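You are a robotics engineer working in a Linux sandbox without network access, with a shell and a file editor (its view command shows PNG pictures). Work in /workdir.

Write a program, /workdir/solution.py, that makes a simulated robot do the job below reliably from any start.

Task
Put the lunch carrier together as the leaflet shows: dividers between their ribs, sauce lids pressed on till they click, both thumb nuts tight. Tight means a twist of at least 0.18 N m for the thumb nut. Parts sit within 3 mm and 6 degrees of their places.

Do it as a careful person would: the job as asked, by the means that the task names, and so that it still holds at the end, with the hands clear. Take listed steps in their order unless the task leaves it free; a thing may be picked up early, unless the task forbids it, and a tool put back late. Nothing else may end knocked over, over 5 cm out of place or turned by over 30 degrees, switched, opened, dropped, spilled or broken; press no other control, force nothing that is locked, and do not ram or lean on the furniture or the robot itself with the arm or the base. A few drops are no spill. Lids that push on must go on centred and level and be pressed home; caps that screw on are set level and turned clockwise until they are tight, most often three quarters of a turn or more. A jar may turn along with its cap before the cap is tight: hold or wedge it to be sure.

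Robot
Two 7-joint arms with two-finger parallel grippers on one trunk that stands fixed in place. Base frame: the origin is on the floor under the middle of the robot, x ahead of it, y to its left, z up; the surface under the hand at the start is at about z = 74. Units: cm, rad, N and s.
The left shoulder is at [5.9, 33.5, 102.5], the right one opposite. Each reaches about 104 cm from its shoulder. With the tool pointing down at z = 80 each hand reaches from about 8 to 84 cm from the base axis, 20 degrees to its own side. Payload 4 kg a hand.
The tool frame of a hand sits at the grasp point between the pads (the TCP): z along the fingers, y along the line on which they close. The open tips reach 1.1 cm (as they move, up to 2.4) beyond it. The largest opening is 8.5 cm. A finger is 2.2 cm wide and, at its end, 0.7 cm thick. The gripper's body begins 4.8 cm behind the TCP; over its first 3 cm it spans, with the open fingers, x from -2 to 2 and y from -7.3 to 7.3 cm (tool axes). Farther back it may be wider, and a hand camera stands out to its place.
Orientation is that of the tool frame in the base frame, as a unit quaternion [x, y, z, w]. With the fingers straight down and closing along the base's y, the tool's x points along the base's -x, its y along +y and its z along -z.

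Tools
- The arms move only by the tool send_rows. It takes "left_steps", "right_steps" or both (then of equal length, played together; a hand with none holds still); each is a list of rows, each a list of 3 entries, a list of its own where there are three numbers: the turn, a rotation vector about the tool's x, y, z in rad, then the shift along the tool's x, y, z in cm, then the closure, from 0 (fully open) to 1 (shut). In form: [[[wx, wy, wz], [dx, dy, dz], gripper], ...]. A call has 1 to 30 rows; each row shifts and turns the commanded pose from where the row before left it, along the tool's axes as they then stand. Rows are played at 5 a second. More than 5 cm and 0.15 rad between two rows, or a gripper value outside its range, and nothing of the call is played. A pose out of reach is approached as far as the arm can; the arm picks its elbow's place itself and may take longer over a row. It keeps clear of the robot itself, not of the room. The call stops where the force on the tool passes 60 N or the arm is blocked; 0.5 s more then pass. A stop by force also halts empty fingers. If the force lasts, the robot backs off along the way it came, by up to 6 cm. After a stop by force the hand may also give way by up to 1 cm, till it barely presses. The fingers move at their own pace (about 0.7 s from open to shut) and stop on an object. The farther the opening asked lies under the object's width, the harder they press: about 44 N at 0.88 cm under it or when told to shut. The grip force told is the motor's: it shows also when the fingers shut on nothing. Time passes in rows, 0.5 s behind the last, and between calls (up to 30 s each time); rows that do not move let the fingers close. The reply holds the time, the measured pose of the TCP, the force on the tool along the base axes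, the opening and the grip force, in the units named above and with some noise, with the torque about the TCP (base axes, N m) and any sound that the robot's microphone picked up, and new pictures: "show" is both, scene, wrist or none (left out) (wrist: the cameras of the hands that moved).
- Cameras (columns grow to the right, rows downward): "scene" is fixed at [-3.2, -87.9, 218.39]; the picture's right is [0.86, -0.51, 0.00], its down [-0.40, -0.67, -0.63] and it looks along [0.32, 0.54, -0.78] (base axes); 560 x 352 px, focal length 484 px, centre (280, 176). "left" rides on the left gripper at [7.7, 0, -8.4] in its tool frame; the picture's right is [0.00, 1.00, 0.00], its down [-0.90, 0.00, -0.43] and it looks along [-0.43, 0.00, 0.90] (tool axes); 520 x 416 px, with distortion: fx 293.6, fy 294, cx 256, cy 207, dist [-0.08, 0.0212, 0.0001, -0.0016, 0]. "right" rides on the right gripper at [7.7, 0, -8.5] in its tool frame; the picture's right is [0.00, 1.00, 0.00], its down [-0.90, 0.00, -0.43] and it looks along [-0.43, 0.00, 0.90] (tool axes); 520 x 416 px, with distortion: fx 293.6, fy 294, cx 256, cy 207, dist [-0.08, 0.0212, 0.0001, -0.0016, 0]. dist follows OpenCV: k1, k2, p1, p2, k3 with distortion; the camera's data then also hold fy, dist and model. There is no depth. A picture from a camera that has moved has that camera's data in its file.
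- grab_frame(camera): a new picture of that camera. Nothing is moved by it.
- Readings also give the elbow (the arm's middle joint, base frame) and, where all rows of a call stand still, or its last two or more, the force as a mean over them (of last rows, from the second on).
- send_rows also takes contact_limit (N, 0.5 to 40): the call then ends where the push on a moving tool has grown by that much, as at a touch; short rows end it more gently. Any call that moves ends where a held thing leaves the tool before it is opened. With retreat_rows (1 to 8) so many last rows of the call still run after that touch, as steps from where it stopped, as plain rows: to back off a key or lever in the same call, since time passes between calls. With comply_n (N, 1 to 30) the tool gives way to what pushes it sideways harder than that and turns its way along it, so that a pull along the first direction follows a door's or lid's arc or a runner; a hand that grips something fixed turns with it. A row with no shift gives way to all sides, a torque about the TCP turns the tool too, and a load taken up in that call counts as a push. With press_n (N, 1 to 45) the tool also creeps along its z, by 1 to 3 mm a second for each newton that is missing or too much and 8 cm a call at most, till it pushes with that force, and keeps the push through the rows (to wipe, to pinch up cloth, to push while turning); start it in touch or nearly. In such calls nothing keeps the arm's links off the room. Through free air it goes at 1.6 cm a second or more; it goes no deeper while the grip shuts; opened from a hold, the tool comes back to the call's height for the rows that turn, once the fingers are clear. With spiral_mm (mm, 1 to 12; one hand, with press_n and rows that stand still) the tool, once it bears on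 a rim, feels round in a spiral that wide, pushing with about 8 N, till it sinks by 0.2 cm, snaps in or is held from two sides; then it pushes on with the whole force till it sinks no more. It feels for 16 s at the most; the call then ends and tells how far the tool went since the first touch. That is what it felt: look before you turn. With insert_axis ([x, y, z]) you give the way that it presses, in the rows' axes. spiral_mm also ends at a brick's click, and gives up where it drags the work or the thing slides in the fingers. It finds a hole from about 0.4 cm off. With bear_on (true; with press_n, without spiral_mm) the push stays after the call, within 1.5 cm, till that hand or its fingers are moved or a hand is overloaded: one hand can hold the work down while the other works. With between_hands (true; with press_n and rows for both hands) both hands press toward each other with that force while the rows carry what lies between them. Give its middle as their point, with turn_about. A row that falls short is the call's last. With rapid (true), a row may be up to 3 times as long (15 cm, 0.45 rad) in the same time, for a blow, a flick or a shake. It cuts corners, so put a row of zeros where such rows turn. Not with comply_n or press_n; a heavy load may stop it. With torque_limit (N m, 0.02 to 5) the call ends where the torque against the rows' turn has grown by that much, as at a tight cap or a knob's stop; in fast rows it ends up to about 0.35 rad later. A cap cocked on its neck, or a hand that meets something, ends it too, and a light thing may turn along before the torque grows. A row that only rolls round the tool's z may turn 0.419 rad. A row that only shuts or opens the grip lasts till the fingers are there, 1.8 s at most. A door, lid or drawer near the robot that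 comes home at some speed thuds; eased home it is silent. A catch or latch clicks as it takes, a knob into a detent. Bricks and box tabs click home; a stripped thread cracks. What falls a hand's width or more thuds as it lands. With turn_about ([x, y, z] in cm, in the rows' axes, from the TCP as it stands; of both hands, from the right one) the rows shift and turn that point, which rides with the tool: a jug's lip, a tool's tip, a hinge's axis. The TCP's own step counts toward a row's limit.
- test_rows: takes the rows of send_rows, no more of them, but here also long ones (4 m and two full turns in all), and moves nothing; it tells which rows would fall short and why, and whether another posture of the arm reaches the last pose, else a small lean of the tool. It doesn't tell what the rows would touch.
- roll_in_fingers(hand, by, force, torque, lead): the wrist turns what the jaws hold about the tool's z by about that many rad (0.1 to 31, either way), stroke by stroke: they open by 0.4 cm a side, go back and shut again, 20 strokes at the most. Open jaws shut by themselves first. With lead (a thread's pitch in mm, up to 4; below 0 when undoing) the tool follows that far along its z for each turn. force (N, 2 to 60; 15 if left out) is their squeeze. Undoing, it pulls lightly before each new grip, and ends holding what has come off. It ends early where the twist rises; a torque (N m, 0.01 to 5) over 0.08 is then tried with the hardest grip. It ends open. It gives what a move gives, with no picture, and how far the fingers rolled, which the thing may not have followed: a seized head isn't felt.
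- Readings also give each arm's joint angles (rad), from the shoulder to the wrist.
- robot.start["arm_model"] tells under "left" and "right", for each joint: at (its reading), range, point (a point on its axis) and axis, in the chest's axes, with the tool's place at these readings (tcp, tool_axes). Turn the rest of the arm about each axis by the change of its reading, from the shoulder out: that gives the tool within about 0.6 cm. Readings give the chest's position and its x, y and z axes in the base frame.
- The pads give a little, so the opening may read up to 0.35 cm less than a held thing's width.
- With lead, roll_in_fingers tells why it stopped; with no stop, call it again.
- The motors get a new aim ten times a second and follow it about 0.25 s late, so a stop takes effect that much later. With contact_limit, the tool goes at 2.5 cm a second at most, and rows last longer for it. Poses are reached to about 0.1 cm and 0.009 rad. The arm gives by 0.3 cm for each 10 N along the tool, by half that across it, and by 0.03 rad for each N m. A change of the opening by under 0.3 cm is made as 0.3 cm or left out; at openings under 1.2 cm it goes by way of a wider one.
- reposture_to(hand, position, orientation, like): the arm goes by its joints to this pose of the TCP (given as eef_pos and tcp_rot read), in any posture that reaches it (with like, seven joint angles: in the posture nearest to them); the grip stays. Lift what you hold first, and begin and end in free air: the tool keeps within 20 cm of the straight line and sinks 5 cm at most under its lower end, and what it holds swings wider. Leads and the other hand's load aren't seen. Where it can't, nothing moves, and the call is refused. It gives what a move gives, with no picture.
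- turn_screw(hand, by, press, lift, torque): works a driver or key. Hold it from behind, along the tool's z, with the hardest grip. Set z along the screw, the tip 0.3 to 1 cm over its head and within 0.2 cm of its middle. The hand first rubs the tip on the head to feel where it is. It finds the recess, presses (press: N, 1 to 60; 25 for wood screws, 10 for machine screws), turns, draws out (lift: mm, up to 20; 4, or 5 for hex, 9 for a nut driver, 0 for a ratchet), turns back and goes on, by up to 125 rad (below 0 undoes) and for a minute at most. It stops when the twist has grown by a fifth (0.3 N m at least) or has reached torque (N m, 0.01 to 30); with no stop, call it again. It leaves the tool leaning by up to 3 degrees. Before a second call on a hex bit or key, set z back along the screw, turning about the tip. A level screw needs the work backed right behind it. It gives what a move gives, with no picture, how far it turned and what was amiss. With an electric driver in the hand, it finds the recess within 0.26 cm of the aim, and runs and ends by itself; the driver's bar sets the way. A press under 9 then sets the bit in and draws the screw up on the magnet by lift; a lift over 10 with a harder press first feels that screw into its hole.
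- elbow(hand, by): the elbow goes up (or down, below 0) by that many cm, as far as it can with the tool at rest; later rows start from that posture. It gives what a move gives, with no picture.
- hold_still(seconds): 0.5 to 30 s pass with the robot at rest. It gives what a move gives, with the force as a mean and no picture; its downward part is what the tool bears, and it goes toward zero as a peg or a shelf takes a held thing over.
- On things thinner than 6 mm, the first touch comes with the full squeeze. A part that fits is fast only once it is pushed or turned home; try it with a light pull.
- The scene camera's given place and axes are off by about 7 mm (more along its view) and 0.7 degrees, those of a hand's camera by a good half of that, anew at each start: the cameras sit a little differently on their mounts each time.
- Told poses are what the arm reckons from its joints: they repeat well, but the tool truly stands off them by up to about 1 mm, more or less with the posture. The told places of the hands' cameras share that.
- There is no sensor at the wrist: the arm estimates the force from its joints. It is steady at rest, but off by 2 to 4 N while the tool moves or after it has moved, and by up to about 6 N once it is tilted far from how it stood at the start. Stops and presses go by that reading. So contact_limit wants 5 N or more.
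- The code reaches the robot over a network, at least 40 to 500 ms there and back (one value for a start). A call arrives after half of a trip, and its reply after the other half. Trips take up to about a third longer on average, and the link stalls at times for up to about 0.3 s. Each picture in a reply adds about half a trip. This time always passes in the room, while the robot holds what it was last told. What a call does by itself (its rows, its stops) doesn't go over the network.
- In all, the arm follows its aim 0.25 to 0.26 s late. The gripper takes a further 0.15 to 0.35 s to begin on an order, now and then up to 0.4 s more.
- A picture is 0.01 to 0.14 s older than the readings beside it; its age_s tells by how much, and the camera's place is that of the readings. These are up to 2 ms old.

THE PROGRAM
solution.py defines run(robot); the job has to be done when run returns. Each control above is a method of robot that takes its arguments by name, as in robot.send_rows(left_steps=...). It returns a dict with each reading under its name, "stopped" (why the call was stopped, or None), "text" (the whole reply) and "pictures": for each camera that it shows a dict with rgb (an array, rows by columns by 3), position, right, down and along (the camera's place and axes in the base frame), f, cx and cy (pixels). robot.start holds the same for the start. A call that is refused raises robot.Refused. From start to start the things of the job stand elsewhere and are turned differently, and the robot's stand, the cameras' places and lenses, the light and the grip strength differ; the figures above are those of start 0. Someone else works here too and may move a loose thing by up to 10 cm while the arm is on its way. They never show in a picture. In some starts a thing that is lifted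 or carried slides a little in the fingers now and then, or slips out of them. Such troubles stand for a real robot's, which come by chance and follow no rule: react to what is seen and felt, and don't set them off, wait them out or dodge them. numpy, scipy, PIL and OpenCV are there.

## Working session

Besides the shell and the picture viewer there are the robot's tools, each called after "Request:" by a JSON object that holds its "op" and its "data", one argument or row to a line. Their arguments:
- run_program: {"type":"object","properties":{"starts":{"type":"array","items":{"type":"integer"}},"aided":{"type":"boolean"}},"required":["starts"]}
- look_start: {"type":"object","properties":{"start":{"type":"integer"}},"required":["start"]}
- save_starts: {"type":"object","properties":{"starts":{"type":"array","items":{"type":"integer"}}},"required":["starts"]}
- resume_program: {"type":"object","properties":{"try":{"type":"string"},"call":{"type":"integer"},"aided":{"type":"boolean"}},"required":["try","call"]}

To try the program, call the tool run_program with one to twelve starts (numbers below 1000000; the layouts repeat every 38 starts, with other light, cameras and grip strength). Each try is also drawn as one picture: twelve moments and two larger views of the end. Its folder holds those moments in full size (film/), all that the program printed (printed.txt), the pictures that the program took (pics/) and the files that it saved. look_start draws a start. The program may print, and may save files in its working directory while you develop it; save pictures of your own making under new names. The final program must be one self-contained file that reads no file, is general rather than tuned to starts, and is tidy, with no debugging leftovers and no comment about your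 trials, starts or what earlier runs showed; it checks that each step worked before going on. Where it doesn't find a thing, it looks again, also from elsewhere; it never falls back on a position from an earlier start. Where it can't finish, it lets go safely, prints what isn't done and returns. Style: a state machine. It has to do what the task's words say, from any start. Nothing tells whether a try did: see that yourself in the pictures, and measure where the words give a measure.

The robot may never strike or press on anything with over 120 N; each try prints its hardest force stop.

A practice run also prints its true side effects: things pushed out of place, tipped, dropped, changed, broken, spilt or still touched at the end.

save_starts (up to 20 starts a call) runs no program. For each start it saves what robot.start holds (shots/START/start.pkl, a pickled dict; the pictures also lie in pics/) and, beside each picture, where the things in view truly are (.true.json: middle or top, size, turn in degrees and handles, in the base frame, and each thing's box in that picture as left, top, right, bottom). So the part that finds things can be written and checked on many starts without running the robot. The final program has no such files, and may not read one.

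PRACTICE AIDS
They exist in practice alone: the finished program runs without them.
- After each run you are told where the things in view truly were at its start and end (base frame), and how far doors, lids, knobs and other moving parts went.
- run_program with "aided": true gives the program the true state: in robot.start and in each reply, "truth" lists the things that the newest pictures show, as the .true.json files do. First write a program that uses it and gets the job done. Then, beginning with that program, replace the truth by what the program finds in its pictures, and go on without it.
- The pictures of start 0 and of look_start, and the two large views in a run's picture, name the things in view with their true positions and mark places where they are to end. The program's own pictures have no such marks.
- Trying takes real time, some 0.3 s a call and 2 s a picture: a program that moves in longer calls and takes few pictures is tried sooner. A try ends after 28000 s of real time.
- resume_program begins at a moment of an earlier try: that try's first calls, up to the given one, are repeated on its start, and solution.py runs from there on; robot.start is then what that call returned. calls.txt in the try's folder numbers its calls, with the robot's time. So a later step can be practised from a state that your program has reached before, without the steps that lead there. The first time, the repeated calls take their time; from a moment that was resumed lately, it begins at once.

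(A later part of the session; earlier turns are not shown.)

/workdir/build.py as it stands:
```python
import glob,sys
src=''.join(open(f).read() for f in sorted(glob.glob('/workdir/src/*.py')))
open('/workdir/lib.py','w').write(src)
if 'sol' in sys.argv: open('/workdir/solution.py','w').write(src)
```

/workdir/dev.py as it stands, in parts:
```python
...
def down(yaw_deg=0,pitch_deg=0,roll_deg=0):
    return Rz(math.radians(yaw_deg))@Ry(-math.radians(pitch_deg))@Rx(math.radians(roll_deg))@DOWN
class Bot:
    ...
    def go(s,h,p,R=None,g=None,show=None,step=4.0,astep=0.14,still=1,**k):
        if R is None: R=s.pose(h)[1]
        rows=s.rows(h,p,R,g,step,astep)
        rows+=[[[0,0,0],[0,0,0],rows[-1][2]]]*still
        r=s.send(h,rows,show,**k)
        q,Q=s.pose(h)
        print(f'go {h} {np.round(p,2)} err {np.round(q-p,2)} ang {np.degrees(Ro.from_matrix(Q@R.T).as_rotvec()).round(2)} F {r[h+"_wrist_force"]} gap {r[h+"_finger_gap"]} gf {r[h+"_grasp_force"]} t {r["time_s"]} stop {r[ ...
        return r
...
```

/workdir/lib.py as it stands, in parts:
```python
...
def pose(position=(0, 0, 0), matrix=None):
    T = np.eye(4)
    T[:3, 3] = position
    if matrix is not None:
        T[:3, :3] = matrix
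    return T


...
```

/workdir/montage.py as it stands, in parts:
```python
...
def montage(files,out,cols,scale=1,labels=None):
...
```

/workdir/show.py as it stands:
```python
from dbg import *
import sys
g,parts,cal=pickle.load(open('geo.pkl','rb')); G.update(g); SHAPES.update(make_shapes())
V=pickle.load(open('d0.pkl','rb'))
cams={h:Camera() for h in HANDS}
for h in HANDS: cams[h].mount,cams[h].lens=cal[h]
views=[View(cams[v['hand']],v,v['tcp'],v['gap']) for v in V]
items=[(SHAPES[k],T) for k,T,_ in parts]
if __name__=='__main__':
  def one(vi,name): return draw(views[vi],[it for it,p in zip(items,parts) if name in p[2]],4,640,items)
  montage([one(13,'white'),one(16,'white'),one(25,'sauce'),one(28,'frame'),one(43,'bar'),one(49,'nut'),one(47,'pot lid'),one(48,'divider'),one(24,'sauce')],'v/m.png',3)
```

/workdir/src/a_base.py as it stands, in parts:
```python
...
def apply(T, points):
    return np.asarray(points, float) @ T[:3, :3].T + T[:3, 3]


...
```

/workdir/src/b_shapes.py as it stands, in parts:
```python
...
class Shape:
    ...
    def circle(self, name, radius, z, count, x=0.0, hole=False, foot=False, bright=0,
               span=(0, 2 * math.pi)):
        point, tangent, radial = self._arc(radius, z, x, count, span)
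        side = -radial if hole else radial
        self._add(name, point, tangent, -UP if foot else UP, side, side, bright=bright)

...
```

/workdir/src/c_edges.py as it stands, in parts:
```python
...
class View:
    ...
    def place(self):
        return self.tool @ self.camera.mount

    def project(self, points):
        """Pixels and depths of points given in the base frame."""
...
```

View /workdir/v/m.png

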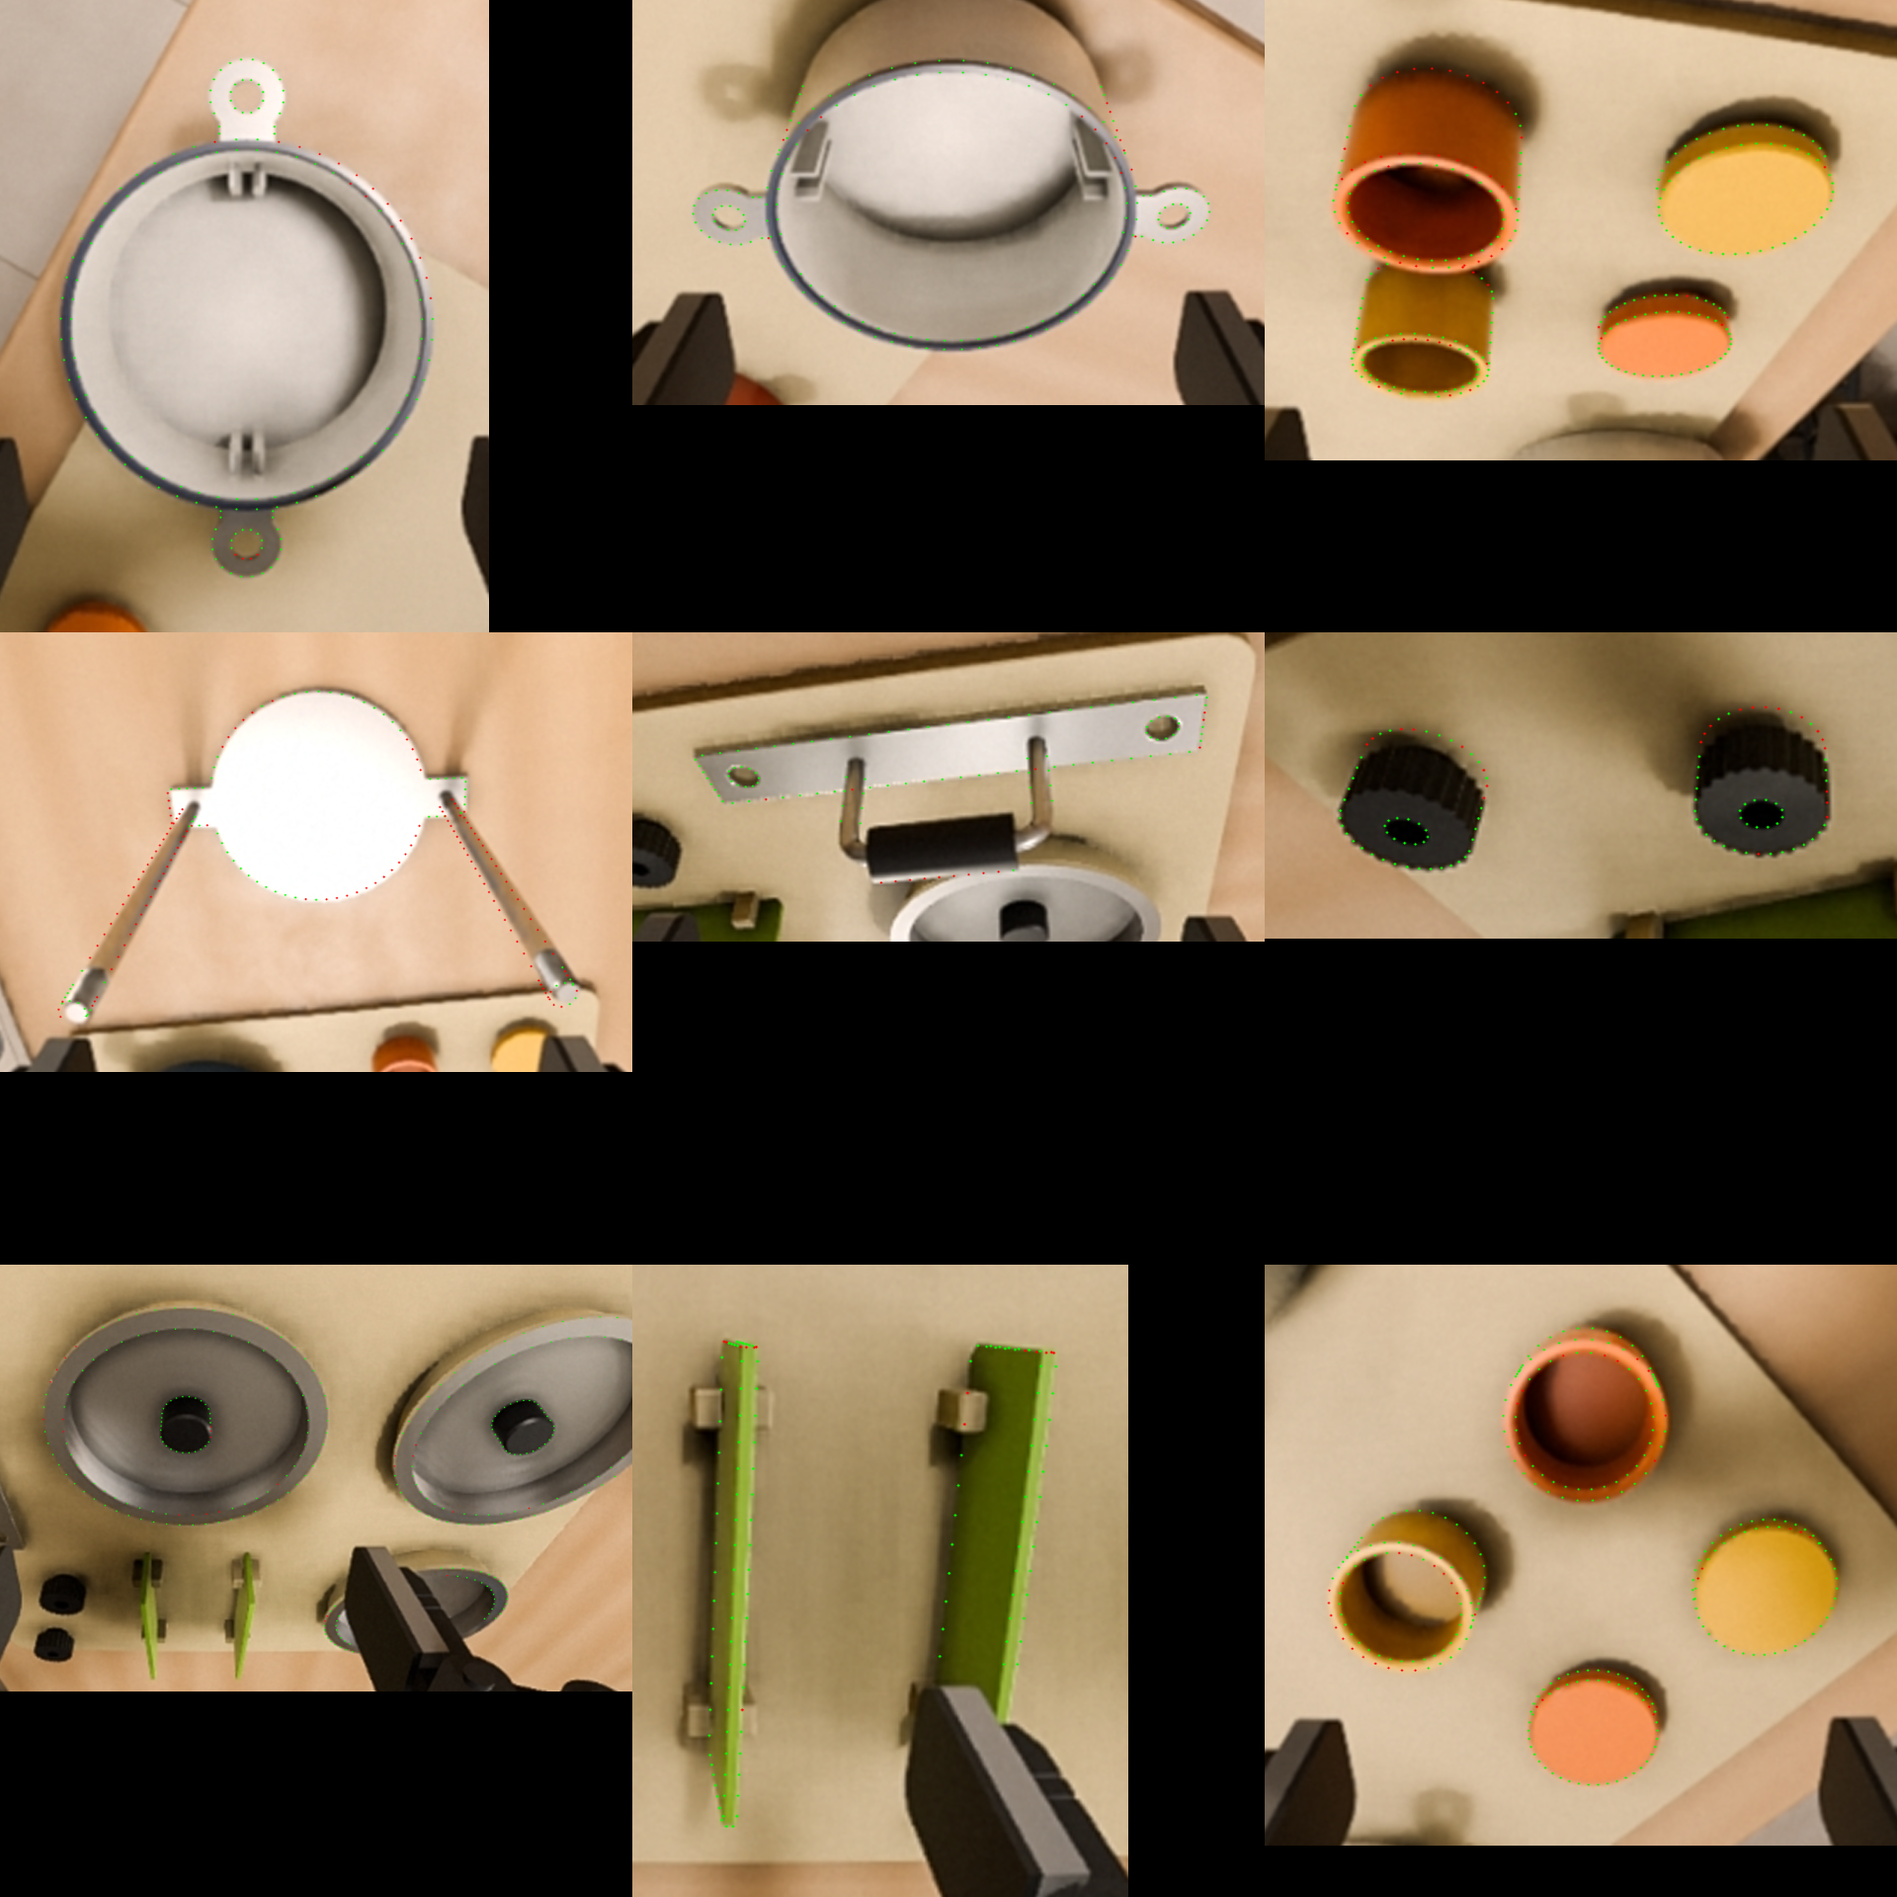

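```bash
cd /workdir; cat > fing.py <<'E'
from show import *
ims=[]
for h in HANDS:
    W=[v for v,d in zip(views,V) if d['hand']==h]
    m=np.percentile(np.stack([v.picture['rgb'] for v in W]),80,axis=0)
    m=(255*(m/255)**0.6).astype(np.uint8)[:,:,::-1]
    S=4; im=cv2.resize(m,None,fx=S,fy=S,interpolation=cv2.INTER_CUBIC); v=W[0]
    def L(a,b,c=(0,255,0)):
        P=np.linspace(a,b,12); u=v.project(apply(v.tool,P))[0]
        for p in u: cv2.circle(im,tuple((((p+.5)*S-.5)*16).astype(int)),20,c,-1,cv2.LINE_AA,4)
    for s in(-1,1):
        y=4.255*s;y2=(4.255+.65)*s
        L((1.1,y,1.1),(-1.1,y,1.1));L((1.1,y,1.1),(1.1,y2,1.1));L((1.1,y,1.1),(1.1,y,-2.65));L((-1.1,y,1.1),(-1.1,y,-2.65));L((1.1,y2,1.1),(1.1,y2,-2.65));L((1.1,y,-2.65),(1.1,y2,-2.65))
    L((1,-2,-4.8),(1,2,-4.8),(0,0,255));L((2,-2,-4.8),(2,2,-4.8),(255,0,255))
    ims.append(im[235*S:,40*S:480*S])
montage(ims,'v/m.png',1)
E
python3 fing.py
```

```text
(no output)
```

View /workdir/v/m.png

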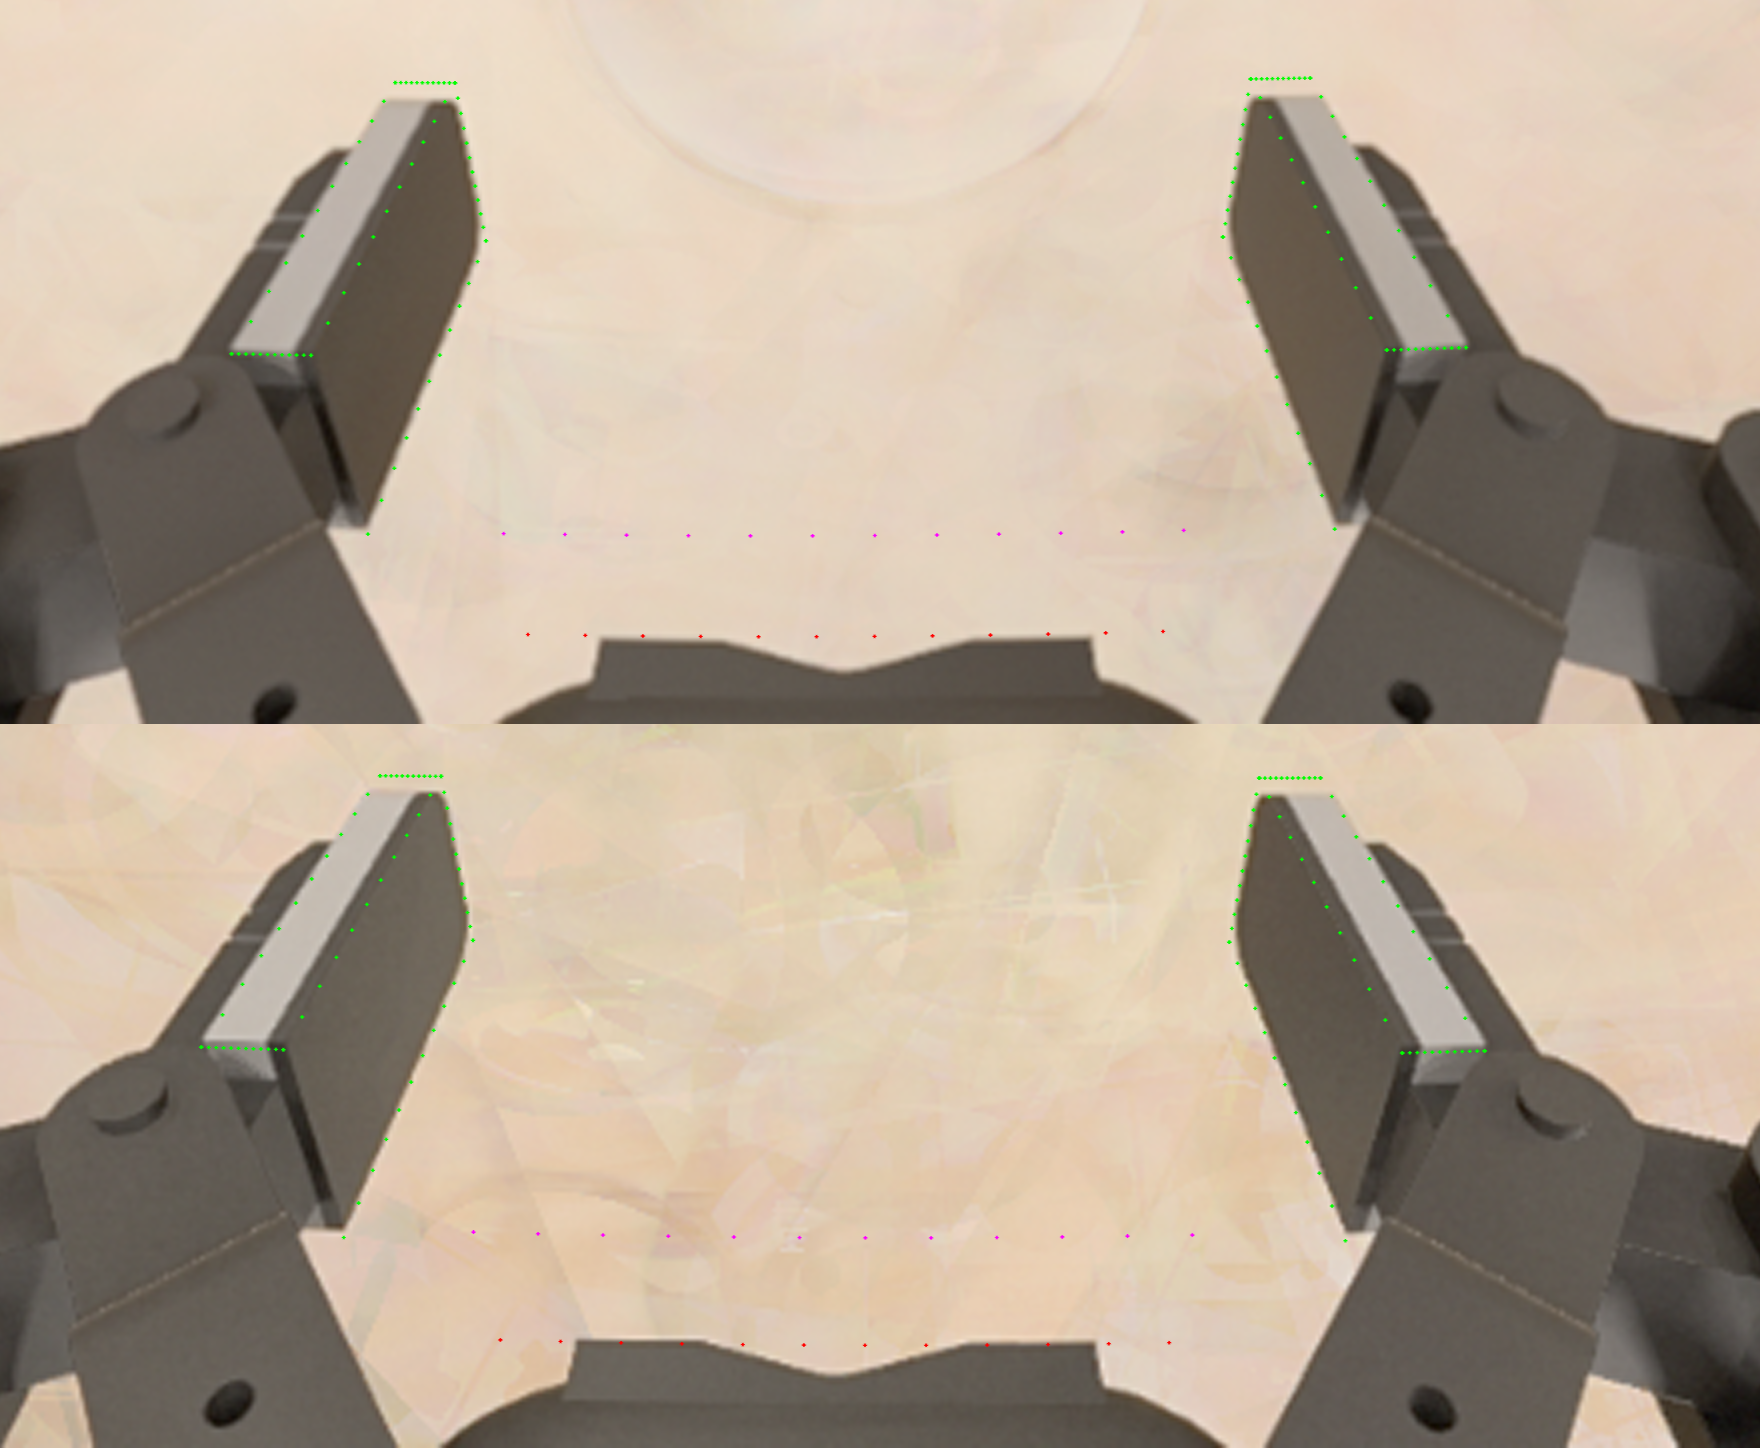

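```bash
cd /workdir; cat > t.py <<'E'
from show import *
def rect(v,T,o,a,b,ha,hb,ppc=100):
    A,B=np.meshgrid(np.arange(-ha*ppc,ha*ppc+1)/ppc,np.arange(-hb*ppc,hb*ppc+1)/ppc)
    u=v.project(apply(T,np.array(o)+A[...,None]*np.array(a)+B[...,None]*np.array(b)))[0].astype(np.float32)
    im=cv2.remap(v.picture['rgb'][:,:,::-1],u[...,0],u[...,1],cv2.INTER_CUBIC)
    for i in np.arange(-ha,ha+.1,.5):
        for j in np.arange(-hb,hb+.1,.5):
            cv2.circle(im,(int((i+ha)*ppc),int((j+hb)*ppc)),4 if i==j==0 else 2,(0,0,255),-1)
    return im
if __name__=='__main__':
  P={p[2]:p[1] for p in parts}; W=P['white enamel pot']; Rd=P['red enamel pot']; F=P['lunch carrier frame']
  for i in (16,14,15,13): print(apply(inv(W),views[i].place[:3,3]))
  print(apply(inv(Rd),views[21].place[:3,3]),apply(inv(F),views[27].place[:3,3]))
  ims=[rect(views[16],W,(4,0.45,2),X,-UP,2,2.5),rect(views[16],W,(4,-0.45,2),X,-UP,2,2.5),rect(views[13],W,(4,0,3.0),X,Y,2,2.5),rect(views[13],W,(-4,0,3.0),X,Y,2,2.5),
    rect(views[15],W,(4.2,0,2),Y,-UP,2,2.5),rect(views[15],W,(-4.2,0,2),Y,-UP,2,2.5),rect(views[18],Rd,(1.5,0,0.55),X,Y,2,2.5),rect(views[21],Rd,(1.5,0,0.55),X,Y,2,2.5)]
  montage(ims,'v/m.png',4)
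E
python3 t.py
```

```text
[ 0.065 12.976 20.46 ]
[  0.086 -12.968  20.46 ]
[-12.929   0.152  20.502]
[ 2.186 -0.098 24.57 ]
[-7.035  6.996 22.378] [-11.085  -4.664  37.081]
```

View /workdir/v/m.png

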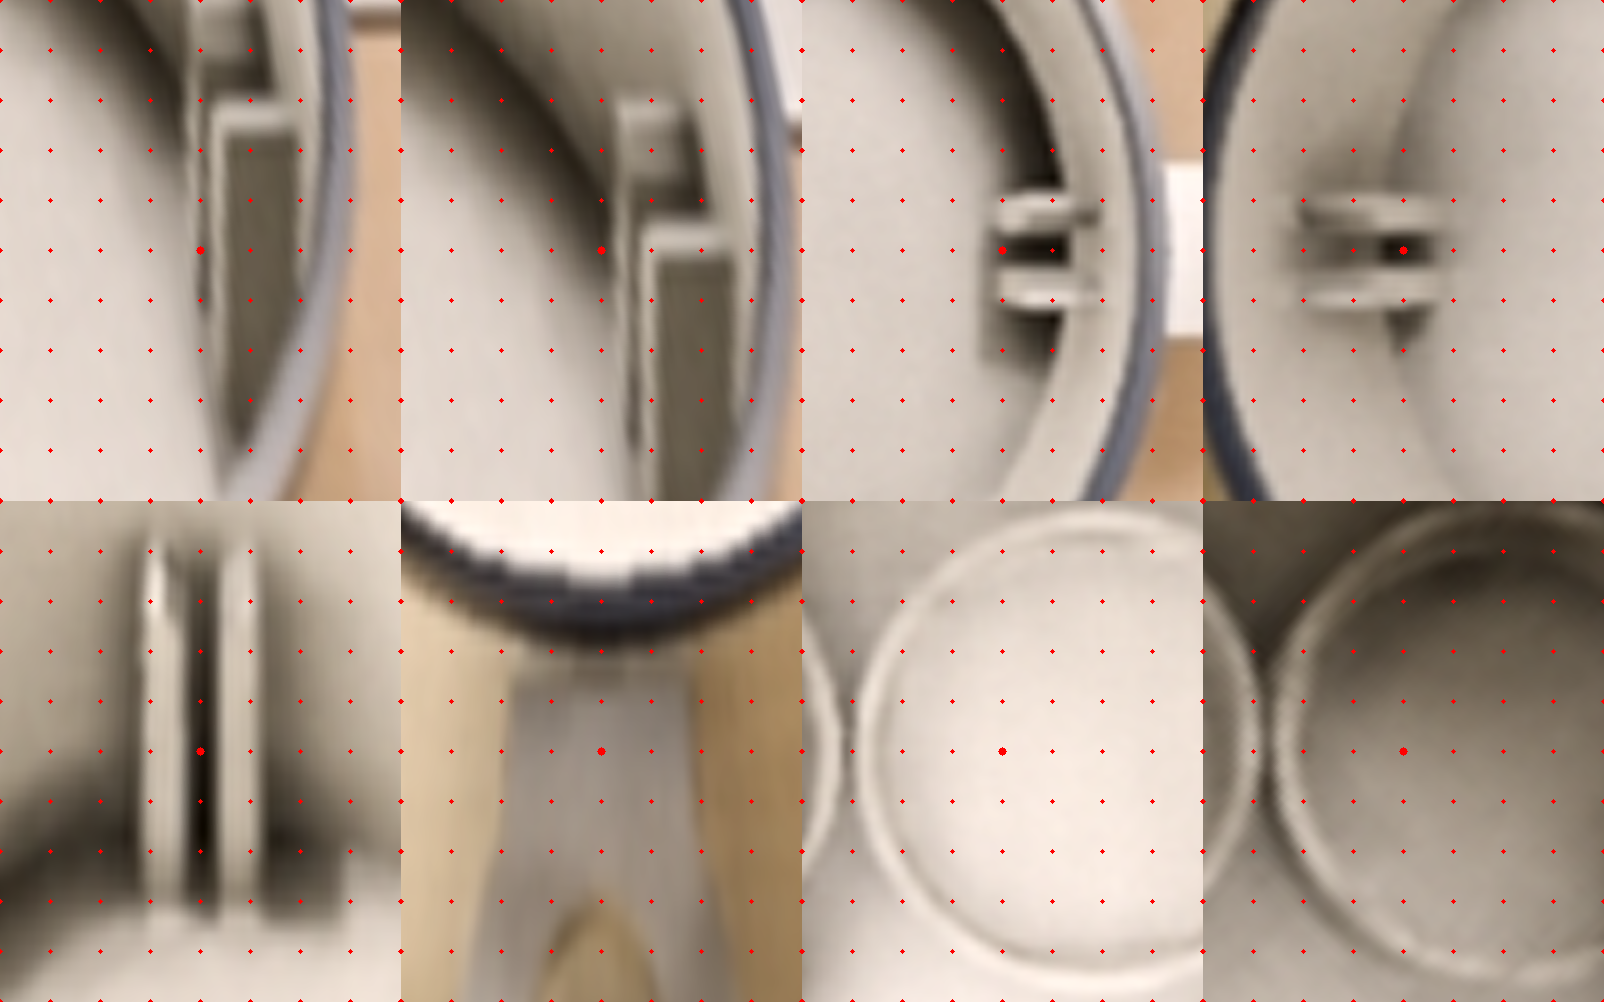

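```bash
cd /workdir
cat > solution.py <<'E'
import sys; sys.path.insert(0,'/workdir')
from dev import *
import time
def run(robot):
    t0=time.time()
    b=Bot(robot)
    h='right'
    b.go(h,[52,-5,100],down(-100))
    def rd(tag,r): 
        b.last=r; p,R=b.pose(h); print(tag,(p-[52,-5,100]).round(2),np.degrees(Ro.from_matrix(R@down(-100).T).as_rotvec()).round(2),r[h+'_wrist_force'],r[h+'_ft_torque'],r[h+'_finger_gap'],r['time_s'])
    R=down(-100)
    def st(d,n=0,g=0): return robot.send_rows(right_steps=[[[0,0,0],(R.T@np.array(d,float)).tolist(),g]]+[[[0,0,0],[0,0,0],g]]*n)
    for i in range(3): rd('zero',st([0,0,0]))
    for i in range(5): rd('+x.05',st([.05,0,0]))
    for i in range(5): rd('-x.05',st([-.05,0,0]))
    for i in range(4): rd('+y.05',st([0,.05,0]))
    for i in range(4): rd('-y.05',st([0,-.05,0]))
    for i in range(5): rd('-z1',st([0,0,-1]))
    for i in range(2): rd('+z2.5',st([0,0,2.5]))
    for g in (.2,.4,.6,.8,.9,1,.85,.5): rd(f'g{g}',st([0,0,0],0,g))
    print(robot.test_rows(right_steps=[[[0,0,0],[0,0,40],0]]))
    print(time.time()-t0)
E
```

```text
(no output)
```

Request:
{"op": "run_program", "data": {
  "starts": [38,39,40]
}}

```text
start 38: the program ran to its end; ended at 38 s after 38 calls; force stops 0; side effects: none; picture: runs/008_start38/film.png
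truly, at the start (base frame, cm): lunch carrier frame middle [61.8, 9.0, 83.8], turned -6.0 degrees; blue enamel pot middle [71.0, 29.5, 77.5], turned -45.0 degrees; steel pot lid middle [72.4, -11.1, 75.6], turned -90.0 degrees; pot divider middle [61.9, -25.6, 76.5], turned -90.0 degrees; white enamel pot middle [49.2, 47.1, 77.5], turned 120.0 degrees; steel pot lid middle [72.4, -25.6, 75.6], turned -90.0 degrees; pot divider middle [56.4, -25.6, 76.5], turned -90.0 degrees; red enamel pot middle [71.0, 44.2, 77.5], turned -45.0 degrees; steel pot lid middle [58.6, -11.1, 75.6], turned -90.0 degrees; yellow sauce cup middle [58.2, 33.0, 76.1], turned -90.0 degrees; orange sauce cup middle [58.2, 25.8, 76.1], turned -90.0 degrees; handle bar middle [48.6, -12.6, 77.2], turned -90.0 degrees; yellow sauce lid middle [50.7, 25.8, 75.4], turned 180.0 degrees; thumb nut middle [51.3, -24.1, 75.6], turned 72.0 degrees; orange sauce lid middle [50.7, 33.0, 75.4], turned 180.0 degrees; thumb nut middle [49.4, -30.9, 75.6], turned -180.0 degrees
truly, at the end (base frame, cm): lunch carrier frame middle [61.8, 9.0, 83.8], turned -6.0 degrees; blue enamel pot middle [71.0, 29.5, 77.5], turned -45.0 degrees; steel pot lid middle [72.4, -11.1, 75.6], turned -90.0 degrees; pot divider middle [61.9, -25.6, 76.5], turned -90.0 degrees; white enamel pot middle [49.2, 47.1, 77.5], turned 120.0 degrees; steel pot lid middle [72.4, -25.6, 75.6], turned -90.0 degrees; pot divider middle [56.4, -25.6, 76.5], turned -90.0 degrees; red enamel pot middle [71.0, 44.2, 77.5], turned -45.0 degrees; steel pot lid middle [58.6, -11.1, 75.6], turned -90.0 degrees; yellow sauce cup middle [58.2, 33.0, 76.1], turned -90.0 degrees; orange sauce cup middle [58.2, 25.8, 76.1], turned -90.0 degrees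; handle bar middle [48.6, -12.6, 77.2], turned -90.0 degrees; yellow sauce lid middle [50.7, 25.8, 75.4], turned 180.0 degrees; thumb nut middle [51.3, -24.1, 75.6], turned 72.0 degrees; orange sauce lid middle [50.7, 33.0, 75.4], turned 180.0 degrees; thumb nut middle [49.4, -30.9, 75.6], turned -180.0 degrees
x.05 [ 0.13  0.1  -0.04] [0.34 0.13 0.1 ] [-1.6, -0.9, 1.2] [0.05, -0.23, 0.04] 8.53 12.9
-x.05 [ 0.03  0.   -0.06] [0.34 0.13 0.1 ] [-0.9, -0.4, 1.9] [0.01, -0.16, -0.05] 8.53 13.7
-x.05 [ 0.    0.03 -0.04] [0.34 0.13 0.1 ] [-0.5, -1.4, 1.3] [0.08, -0.2, -0.09] 8.53 14.6
+y.05 [ 0.    0.03 -0.06] [0.34 0.13 0.1 ] [-0.7, -1.3, 1.4] [0.06, -0.23, -0.07] 8.53 15.4
+y.05 [ 0.04  0.12 -0.06] [0.34 0.13 0.1 ] [-1.3, -1.1, 0.6] [-0.07, -0.17, -0.07] 8.53 16.3
+y.05 [-0.06  0.18 -0.07] [0.34 0.13 0.1 ] [-1.3, -1.2, -0.4] [-0.12, -0.26, -0.07] 8.53 17.2
+y.05 [-0.01  0.25 -0.06] [0.34 0.13 0.1 ] [-0.4, -1.4, -0.9] [0.01, -0.11, -0.02] 8.53 18.0
-y.05 [ 0.    0.24 -0.05] [0.34 0.13 0.1 ] [-0.4, -1.2, -1.0] [-0.02, -0.08, -0.03] 8.53 18.9
-y.05 [-0.07  0.13 -0.05] [0.34 0.13 0.1 ] [-1.0, -0.3, -0.3] [-0.04, -0.14, -0.03] 8.53 19.8
-y.05 [ 0.04  0.1  -0.07] [0.34 0.13 0.1 ] [-0.1, 0.1, 0.0] [-0.15, 0.0, -0.28] 8.53 20.6
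-y.05 [ 0.01 -0.01 -0.06] [0.34 0.13 0.1 ] [-1.0, -0.4, -0.6] [0.05, -0.08, -0.01] 8.53 21.5
-z1 [ 0.    0.04 -1.07] [0.18 0.15 0.1 ] [-0.7, -2.4, 0.8] [0.24, -0.03, -0.04] 8.53 22.4
-z1 [ 0.03  0.07 -2.04] [0.34 0.13 0.1 ] [-1.3, -2.3, 0.9] [0.2, -0.13, 0.02] 8.53 23.2
-z1 [-0.03  0.09 -3.08] [0.34 0.13 0.1 ] [-1.8, -0.6, 1.2] [0.06, -0.16, -0.02] 8.53 24.1
-z1 [-0.04  0.07 -4.07] [0.34 0.13 0.1 ] [0.0, -0.5, 1.3] [-0.08, -0.04, 0.0] 8.53 25.0
-z1 [-0.05  0.08 -5.07] [0.18 0.15 0.1 ] [0.1, 1.1, 1.3] [-0.23, 0.16, 0.03] 8.53 25.8
+z2.5 [-0.08  0.06 -2.57] [0.01 0.16 0.18] [-1.1, -0.8, -0.4] [0.03, -0.19, -0.07] 8.53 26.7
+z2.5 [-0.03  0.   -0.05] [-0.07  0.09  0.1 ] [-1.4, 0.5, 1.0] [-0.39, 0.0, -0.18] 8.53 27.5
g0.2 [-0.02  0.01 -0.04] [-0.07  0.09  0.1 ] [-1.4, 0.6, 1.4] [-0.4, 0.0, -0.16] 6.8 28.8
g0.4 [-0.02  0.01 -0.04] [-0.07  0.09  0.1 ] [-1.5, 0.6, 1.2] [-0.4, -0.02, -0.17] 5.11 30.1
g0.6 [-0.02  0.01 -0.04] [-0.07  0.09  0.1 ] [-1.5, 0.6, 1.1] [-0.4, -0.03, -0.18] 3.38 31.3
g0.8 [-0.02  0.01 -0.04] [-0.07  0.09  0.1 ] [-1.4, 0.7, 1.4] [-0.44, -0.02, -0.19] 1.73 32.6
g0.9 [-0.02  0.01 -0.04] [-0.07  0.09  0.1 ] [-1.3, 0.7, 1.3] [-0.42, 0.0, -0.16] 0.83 33.8
g1 [-0.02  0.01 -0.04] [-0.07  0.09  0.1 ] [-1.5, 0.8, 1.4] [-0.42, -0.03, -0.16] 0.0 35.1
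g0.85 [-0.02  0.01 -0.04] [-0.07  0.09  0.1 ] [-1.5, 0.6, 1.4] [-0.42, -0.02, -0.16] 1.3 36.3
g0.5 [-0.02  0.01 -0.04] [-0.07  0.09  0.1 ] [-1.5, 0.4, 1.2] [-0.36, -0.05, -0.17] 4.28 37.8
{'stopped': None, 'text': 'every row is in reach', 'every row is in reach': '', 'pictures': {}}
44.96041798591614

start 39: the program ran to its end; ended at 34 s after 38 calls; force stops 0; side effects: none; picture: runs/008_start39/film.png
truly, at the start (base frame, cm): lunch carrier frame middle [67.6, 13.7, 83.8], turned 11.0 degrees; blue enamel pot middle [70.6, 35.2, 77.5], turned -52.0 degrees; steel pot lid middle [72.8, -6.5, 75.6], turned -93.0 degrees; pot divider middle [61.6, -20.4, 76.5], turned -93.0 degrees; white enamel pot middle [49.8, 55.2, 77.5], turned 44.0 degrees; steel pot lid middle [70.2, -21.3, 75.6], turned -116.0 degrees; pot divider middle [56.1, -20.1, 76.5], turned -93.0 degrees; red enamel pot middle [77.5, 50.5, 77.5], turned 170.0 degrees; steel pot lid middle [59.1, -5.8, 75.6], turned -93.0 degrees; yellow sauce cup middle [58.3, 40.2, 76.1], turned -97.0 degrees; orange sauce cup middle [57.4, 33.1, 76.1], turned -97.0 degrees; handle bar middle [49.0, -6.8, 77.2], turned -93.0 degrees; yellow sauce lid middle [50.0, 34.0, 75.4], turned 173.0 degrees; thumb nut middle [49.2, -19.3, 75.6], turned 177.0 degrees; orange sauce lid middle [50.9, 41.2, 75.4], turned 173.0 degrees; thumb nut middle [48.9, -25.1, 75.6], turned 177.0 degrees
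truly, at the end (base frame, cm): lunch carrier frame middle [67.6, 13.7, 83.8], turned 11.0 degrees; blue enamel pot middle [70.6, 35.2, 77.5], turned -52.0 degrees; steel pot lid middle [72.8, -6.5, 75.6], turned -93.0 degrees; pot divider middle [61.6, -20.4, 76.5], turned -93.0 degrees; white enamel pot middle [49.8, 55.2, 77.5], turned 44.0 degrees; steel pot lid middle [70.2, -21.3, 75.6], turned -116.0 degrees; pot divider middle [56.1, -20.1, 76.5], turned -93.0 degrees; red enamel pot middle [77.5, 50.5, 77.5], turned 170.0 degrees; steel pot lid middle [59.1, -5.8, 75.6], turned -93.0 degrees; yellow sauce cup middle [58.3, 40.2, 76.1], turned -97.0 degrees; orange sauce cup middle [57.4, 33.1, 76.1], turned -97.0 degrees; handle bar middle [49.0, -6.8, 77.2], turned -93.0 degrees; yellow sauce lid middle [50.0, 34.0, 75.4], turned 173.0 degrees; thumb nut middle [49.2, -19.3, 75.6], turned 177.0 degrees; orange sauce lid middle [50.9, 41.2, 75.4], turned 173.0 degrees; thumb nut middle [48.9, -25.1, 75.6], turned 177.0 degrees
 10.2
-x.05 [0.22 0.   0.02] [-0.07  0.09  0.18] [0.7, -0.9, -1.2] [0.21, 0.25, 0.04] 8.51 10.9
-x.05 [0.07 0.01 0.03] [-0.07  0.09  0.18] [0.9, -1.3, -1.4] [0.22, 0.26, 0.01] 8.51 11.7
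-x.05 [0.08 0.01 0.04] [-0.07  0.09  0.18] [0.9, -1.2, -1.2] [0.2, 0.25, 0.03] 8.51 12.4
-x.05 [0.08 0.01 0.03] [-0.07  0.09  0.18] [1.0, -1.4, -1.2] [0.24, 0.26, 0.01] 8.51 13.2
+y.05 [0.   0.09 0.03] [-0.07  0.09  0.18] [0.7, -1.5, -1.3] [0.31, 0.27, 0.1] 8.51 14.0
+y.05 [0.01 0.08 0.04] [-0.07  0.09  0.18] [0.7, -1.4, -1.1] [0.31, 0.26, 0.1] 8.51 14.7
+y.05 [-0.04  0.19  0.02] [-0.07  0.09  0.18] [0.9, -1.7, -1.3] [0.38, 0.32, -0.09] 8.51 15.5
+y.05 [0.03 0.23 0.02] [-0.07  0.09  0.18] [0.6, -1.6, -1.7] [0.3, 0.29, -0.02] 8.51 16.2
-y.05 [0.03 0.22 0.02] [-0.07  0.09  0.18] [0.9, -1.5, -1.6] [0.28, 0.36, -0.01] 8.51 17.0
-y.05 [0.03 0.08 0.03] [-0.07  0.09  0.18] [0.9, -1.5, -1.3] [0.25, 0.38, -0.01] 8.51 17.8
-y.05 [0.03 0.09 0.03] [-0.07  0.09  0.18] [1.1, -1.5, -1.4] [0.27, 0.4, -0.02] 8.51 18.5
-y.05 [0.03 0.09 0.03] [-0.07  0.09  0.18] [0.9, -1.6, -1.3] [0.28, 0.39, -0.02] 8.51 19.3
-z1 [ 0.04 -0.01 -0.92] [-0.07  0.09  0.18] [1.2, -1.7, -1.3] [0.2, 0.39, 0.2] 8.51 20.0
-z1 [ 0.03  0.03 -1.96] [-0.07  0.09  0.18] [0.8, -0.8, -1.8] [0.14, 0.33, 0.08] 8.51 20.8
-z1 [ 0.03  0.03 -2.97] [-0.07  0.09  0.18] [1.2, -1.2, -0.4] [0.22, 0.54, 0.05] 8.51 21.5
-z1 [-0.02  0.03 -3.99] [-0.07  0.09  0.18] [1.0, -0.8, 0.2] [0.15, 0.32, 0.16] 8.51 22.3
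-z1 [-0.01  0.01 -4.95] [-0.07  0.09  0.18] [1.0, 0.4, 0.5] [-0.08, 0.38, 0.08] 8.51 23.1
+z2.5 [ 0.   -0.01 -2.51] [-0.07  0.09  0.18] [0.4, -0.8, -1.0] [0.23, 0.31, -0.06] 8.51 23.8
+z2.5 [ 0.02 -0.03  0.03] [0.   0.   0.18] [0.4, -1.4, -1.1] [0.13, 0.31, -0.01] 8.51 24.6
g0.2 [0.06 0.   0.05] [0.  0.  0.1] [0.4, -1.3, -1.2] [0.17, 0.33, 0.05] 6.8 25.7
g0.4 [0.06 0.   0.05] [0.  0.  0.1] [0.4, -1.5, -1.1] [0.18, 0.33, 0.04] 5.11 27.1
g0.6 [0.06 0.   0.05] [0.  0.  0.1] [0.5, -1.6, -1.2] [0.2, 0.37, 0.05] 3.4 28.4
g0.8 [0.06 0.   0.05] [0.  0.  0.1] [0.2, -1.6, -1.1] [0.19, 0.32, 0.03] 1.73 29.6
g0.9 [0.06 0.   0.05] [0.  0.  0.1] [0.4, -1.4, -1.2] [0.17, 0.34, 0.06] 0.84 30.8
g1 [0.06 0.   0.05] [0.  0.  0.1] [0.3, -1.5, -1.2] [0.17, 0.33, 0.05] 0.0 31.9
g0.85 [0.06 0.   0.05] [0.  0.  0.1] [0.5, -1.5, -1.3] [0.19, 0.39, 0.05] 1.27 33.1
g0.5 [0.06 0.   0.05] [0.  0.  0.1] [0.4, -1.5, -1.4] [0.18, 0.34, 0.05] 4.28 34.4
{'stopped': None, 'text': 'every row is in reach', 'every row is in reach': '', 'pictures': {}}
41.075722217559814

start 40: the program ran to its end; ended at 39 s after 38 calls; force stops 0; side effects: none; picture: runs/008_start40/film.png
truly, at the start (base frame, cm): lunch carrier frame middle [69.2, 15.4, 83.8], turned 170.0 degrees; blue enamel pot middle [73.7, 31.0, 77.5], turned -168.0 degrees; steel pot lid middle [75.4, -6.3, 75.6], turned -89.0 degrees; pot divider middle [65.1, -21.0, 76.5], turned -89.0 degrees; white enamel pot middle [48.6, 55.3, 77.5], turned -161.0 degrees; steel pot lid middle [75.6, -20.8, 75.6], turned -89.0 degrees; pot divider middle [59.6, -21.0, 76.5], turned -89.0 degrees; red enamel pot middle [70.0, 49.2, 77.5], turned -45.0 degrees; steel pot lid middle [61.6, -6.5, 75.6], turned -89.0 degrees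; yellow sauce cup middle [57.3, 37.9, 76.1], turned -90.0 degrees; orange sauce cup middle [51.4, 7.9, 75.3], turned 80.0 degrees; handle bar middle [51.6, -8.2, 77.2], turned -89.0 degrees; yellow sauce lid middle [49.8, 30.7, 75.4], turned -180.0 degrees; thumb nut middle [52.6, -20.6, 75.6], turned -179.0 degrees; orange sauce lid middle [49.8, 37.9, 75.4], turned -180.0 degrees; thumb nut middle [52.7, -26.4, 75.6], turned -179.0 degrees
truly, at the end (base frame, cm): lunch carrier frame middle [69.2, 15.4, 83.8], turned 170.0 degrees; blue enamel pot middle [73.7, 31.0, 77.5], turned -168.0 degrees; steel pot lid middle [75.4, -6.3, 75.6], turned -89.0 degrees; pot divider middle [65.1, -21.0, 76.5], turned -89.0 degrees; white enamel pot middle [48.6, 55.3, 77.5], turned -161.0 degrees; steel pot lid middle [75.6, -20.8, 75.6], turned -89.0 degrees; pot divider middle [59.6, -21.0, 76.5], turned -89.0 degrees; red enamel pot middle [70.0, 49.2, 77.5], turned -45.0 degrees; steel pot lid middle [61.6, -6.5, 75.6], turned -89.0 degrees; yellow sauce cup middle [57.3, 37.9, 76.1], turned -90.0 degrees; orange sauce cup middle [51.4, 7.9, 75.3], turned 80.0 degrees; handle bar middle [51.6, -8.2, 77.2], turned -89.0 degrees; yellow sauce lid middle [49.8, 30.7, 75.4], turned -180.0 degrees; thumb nut middle [52.6, -20.6, 75.6], turned -179.0 degrees; orange sauce lid middle [49.8, 37.9, 75.4], turned -180.0 degrees; thumb nut middle [52.7, -26.4, 75.6], turned -179.0 degrees
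 -0.08, -0.17] 8.51 11.9
-x.05 [0.15 0.   0.02] [0.09 0.07 0.02] [-0.3, 0.5, -0.3] [0.02, 0.06, -0.14] 8.51 12.8
-x.05 [0.15 0.03 0.01] [0.09 0.07 0.02] [-0.4, 0.6, -0.8] [-0.01, -0.01, -0.16] 8.51 13.7
-x.05 [0.   0.01 0.01] [0.09 0.07 0.02] [0.5, 0.5, -1.4] [0.11, 0.13, -0.12] 8.51 14.5
+y.05 [ 0.01  0.01 -0.01] [0.09 0.07 0.02] [0.6, 0.4, -1.5] [0.13, 0.14, -0.12] 8.51 15.4
+y.05 [ 0.06  0.1  -0.03] [0.09 0.07 0.02] [0.7, 0.5, -0.8] [0.0, 0.1, -0.09] 8.51 16.2
+y.05 [ 0.01  0.15 -0.01] [0.09 0.07 0.02] [0.6, 0.8, -0.4] [-0.05, 0.09, -0.11] 8.51 17.1
+y.05 [0.02 0.14 0.  ] [0.09 0.07 0.02] [0.7, 0.7, -0.4] [-0.03, 0.1, -0.12] 8.51 18.0
-y.05 [ 0.02  0.14 -0.01] [0.09 0.07 0.02] [0.6, 0.6, -0.5] [-0.02, 0.08, -0.12] 8.51 18.8
-y.05 [ 0.02  0.14 -0.01] [0.09 0.07 0.02] [0.5, 0.6, -0.4] [-0.03, 0.08, -0.12] 8.51 19.7
-y.05 [ 0.07  0.08 -0.01] [0.09 0.07 0.02] [0.9, 1.0, -0.3] [-0.06, 0.19, -0.11] 8.51 20.6
-y.05 [0.01 0.02 0.1 ] [0.09 0.07 0.02] [1.1, 0.8, -0.1] [-0.01, 0.2, -0.04] 8.51 21.4
-z1 [ 0.02  0.03 -1.03] [0.09 0.07 0.02] [-0.4, -0.8, 1.5] [0.23, -0.05, -0.04] 8.51 22.3
-z1 [ 0.11 -0.01 -2.01] [0.09 0.07 0.02] [-0.3, 0.2, -0.4] [-0.04, -0.01, 0.09] 8.51 23.2
-z1 [ 0.05 -0.01 -2.97] [0.09 0.07 0.02] [-0.8, 0.8, 0.0] [0.0, 0.0, -0.15] 8.51 24.2
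-z1 [ 0.01 -0.02 -4.01] [0.09 0.07 0.02] [-0.2, 0.4, 0.9] [0.05, 0.0, -0.08] 8.51 25.1
-z1 [ 0.04  0.   -4.95] [0.09 0.07 0.02] [-0.4, 0.7, 0.6] [-0.06, 0.0, -0.12] 8.51 25.9
+z2.5 [ 0.   -0.07 -2.45] [0.09 0.07 0.1 ] [0.5, 1.2, -1.7] [-0.09, 0.06, -0.13] 8.51 26.8
+z2.5 [0.02 0.   0.05] [ 0.16 -0.01  0.02] [-0.5, 0.8, -1.1] [-0.05, -0.01, -0.03] 8.51 27.6
g0.2 [ 0.03  0.   -0.02] [ 0.16 -0.01  0.02] [-0.4, 0.6, -0.6] [-0.05, -0.11, -0.01] 6.85 28.9
g0.4 [ 0.03  0.   -0.01] [ 0.16 -0.01  0.02] [-0.4, 0.8, -0.6] [-0.07, -0.11, -0.02] 5.12 30.1
g0.6 [ 0.03  0.   -0.01] [ 0.16 -0.01  0.02] [-0.5, 0.7, -0.5] [-0.07, -0.11, -0.02] 3.39 31.4
g0.8 [ 0.03  0.   -0.01] [ 0.16 -0.01  0.02] [-0.6, 0.8, -0.5] [-0.08, -0.13, -0.01] 1.73 32.8
g0.9 [ 0.03  0.   -0.01] [ 0.16 -0.01  0.02] [-0.4, 0.7, -0.3] [-0.08, -0.11, -0.02] 0.83 34.5
g1 [ 0.03  0.   -0.01] [ 0.16 -0.01  0.02] [-0.4, 0.7, -0.4] [-0.07, -0.1, -0.02] 0.0 35.7
g0.85 [ 0.03  0.   -0.01] [ 0.16 -0.01  0.02] [-0.5, 0.9, -0.5] [-0.1, -0.13, -0.02] 1.28 37.0
g0.5 [ 0.03  0.   -0.01] [ 0.16 -0.01  0.02] [-0.4, 0.9, -0.4] [-0.1, -0.11, -0.01] 4.29 38.5
{'stopped': None, 'text': 'every row is in reach', 'every row is in reach': '', 'pictures': {}}
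45.28117489814758
```

```bash
cd /workdir; ls -d runs/*|tail -3; for d in $(ls -d runs/*|tail -3); do stat -c '%y %n' $d/solution.py $d/printed.txt; done
```

```text
runs/008_start38
runs/008_start39
runs/008_start40
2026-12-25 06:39:25.682421169 +0000 runs/008_start38/solution.py
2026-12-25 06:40:11.436241514 +0000 runs/008_start38/printed.txt
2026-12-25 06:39:25.970356544 +0000 runs/008_start39/solution.py
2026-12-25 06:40:07.795626910 +0000 runs/008_start39/printed.txt
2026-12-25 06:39:21.553608925 +0000 runs/008_start40/solution.py
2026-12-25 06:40:07.790712577 +0000 runs/008_start40/printed.txt
```

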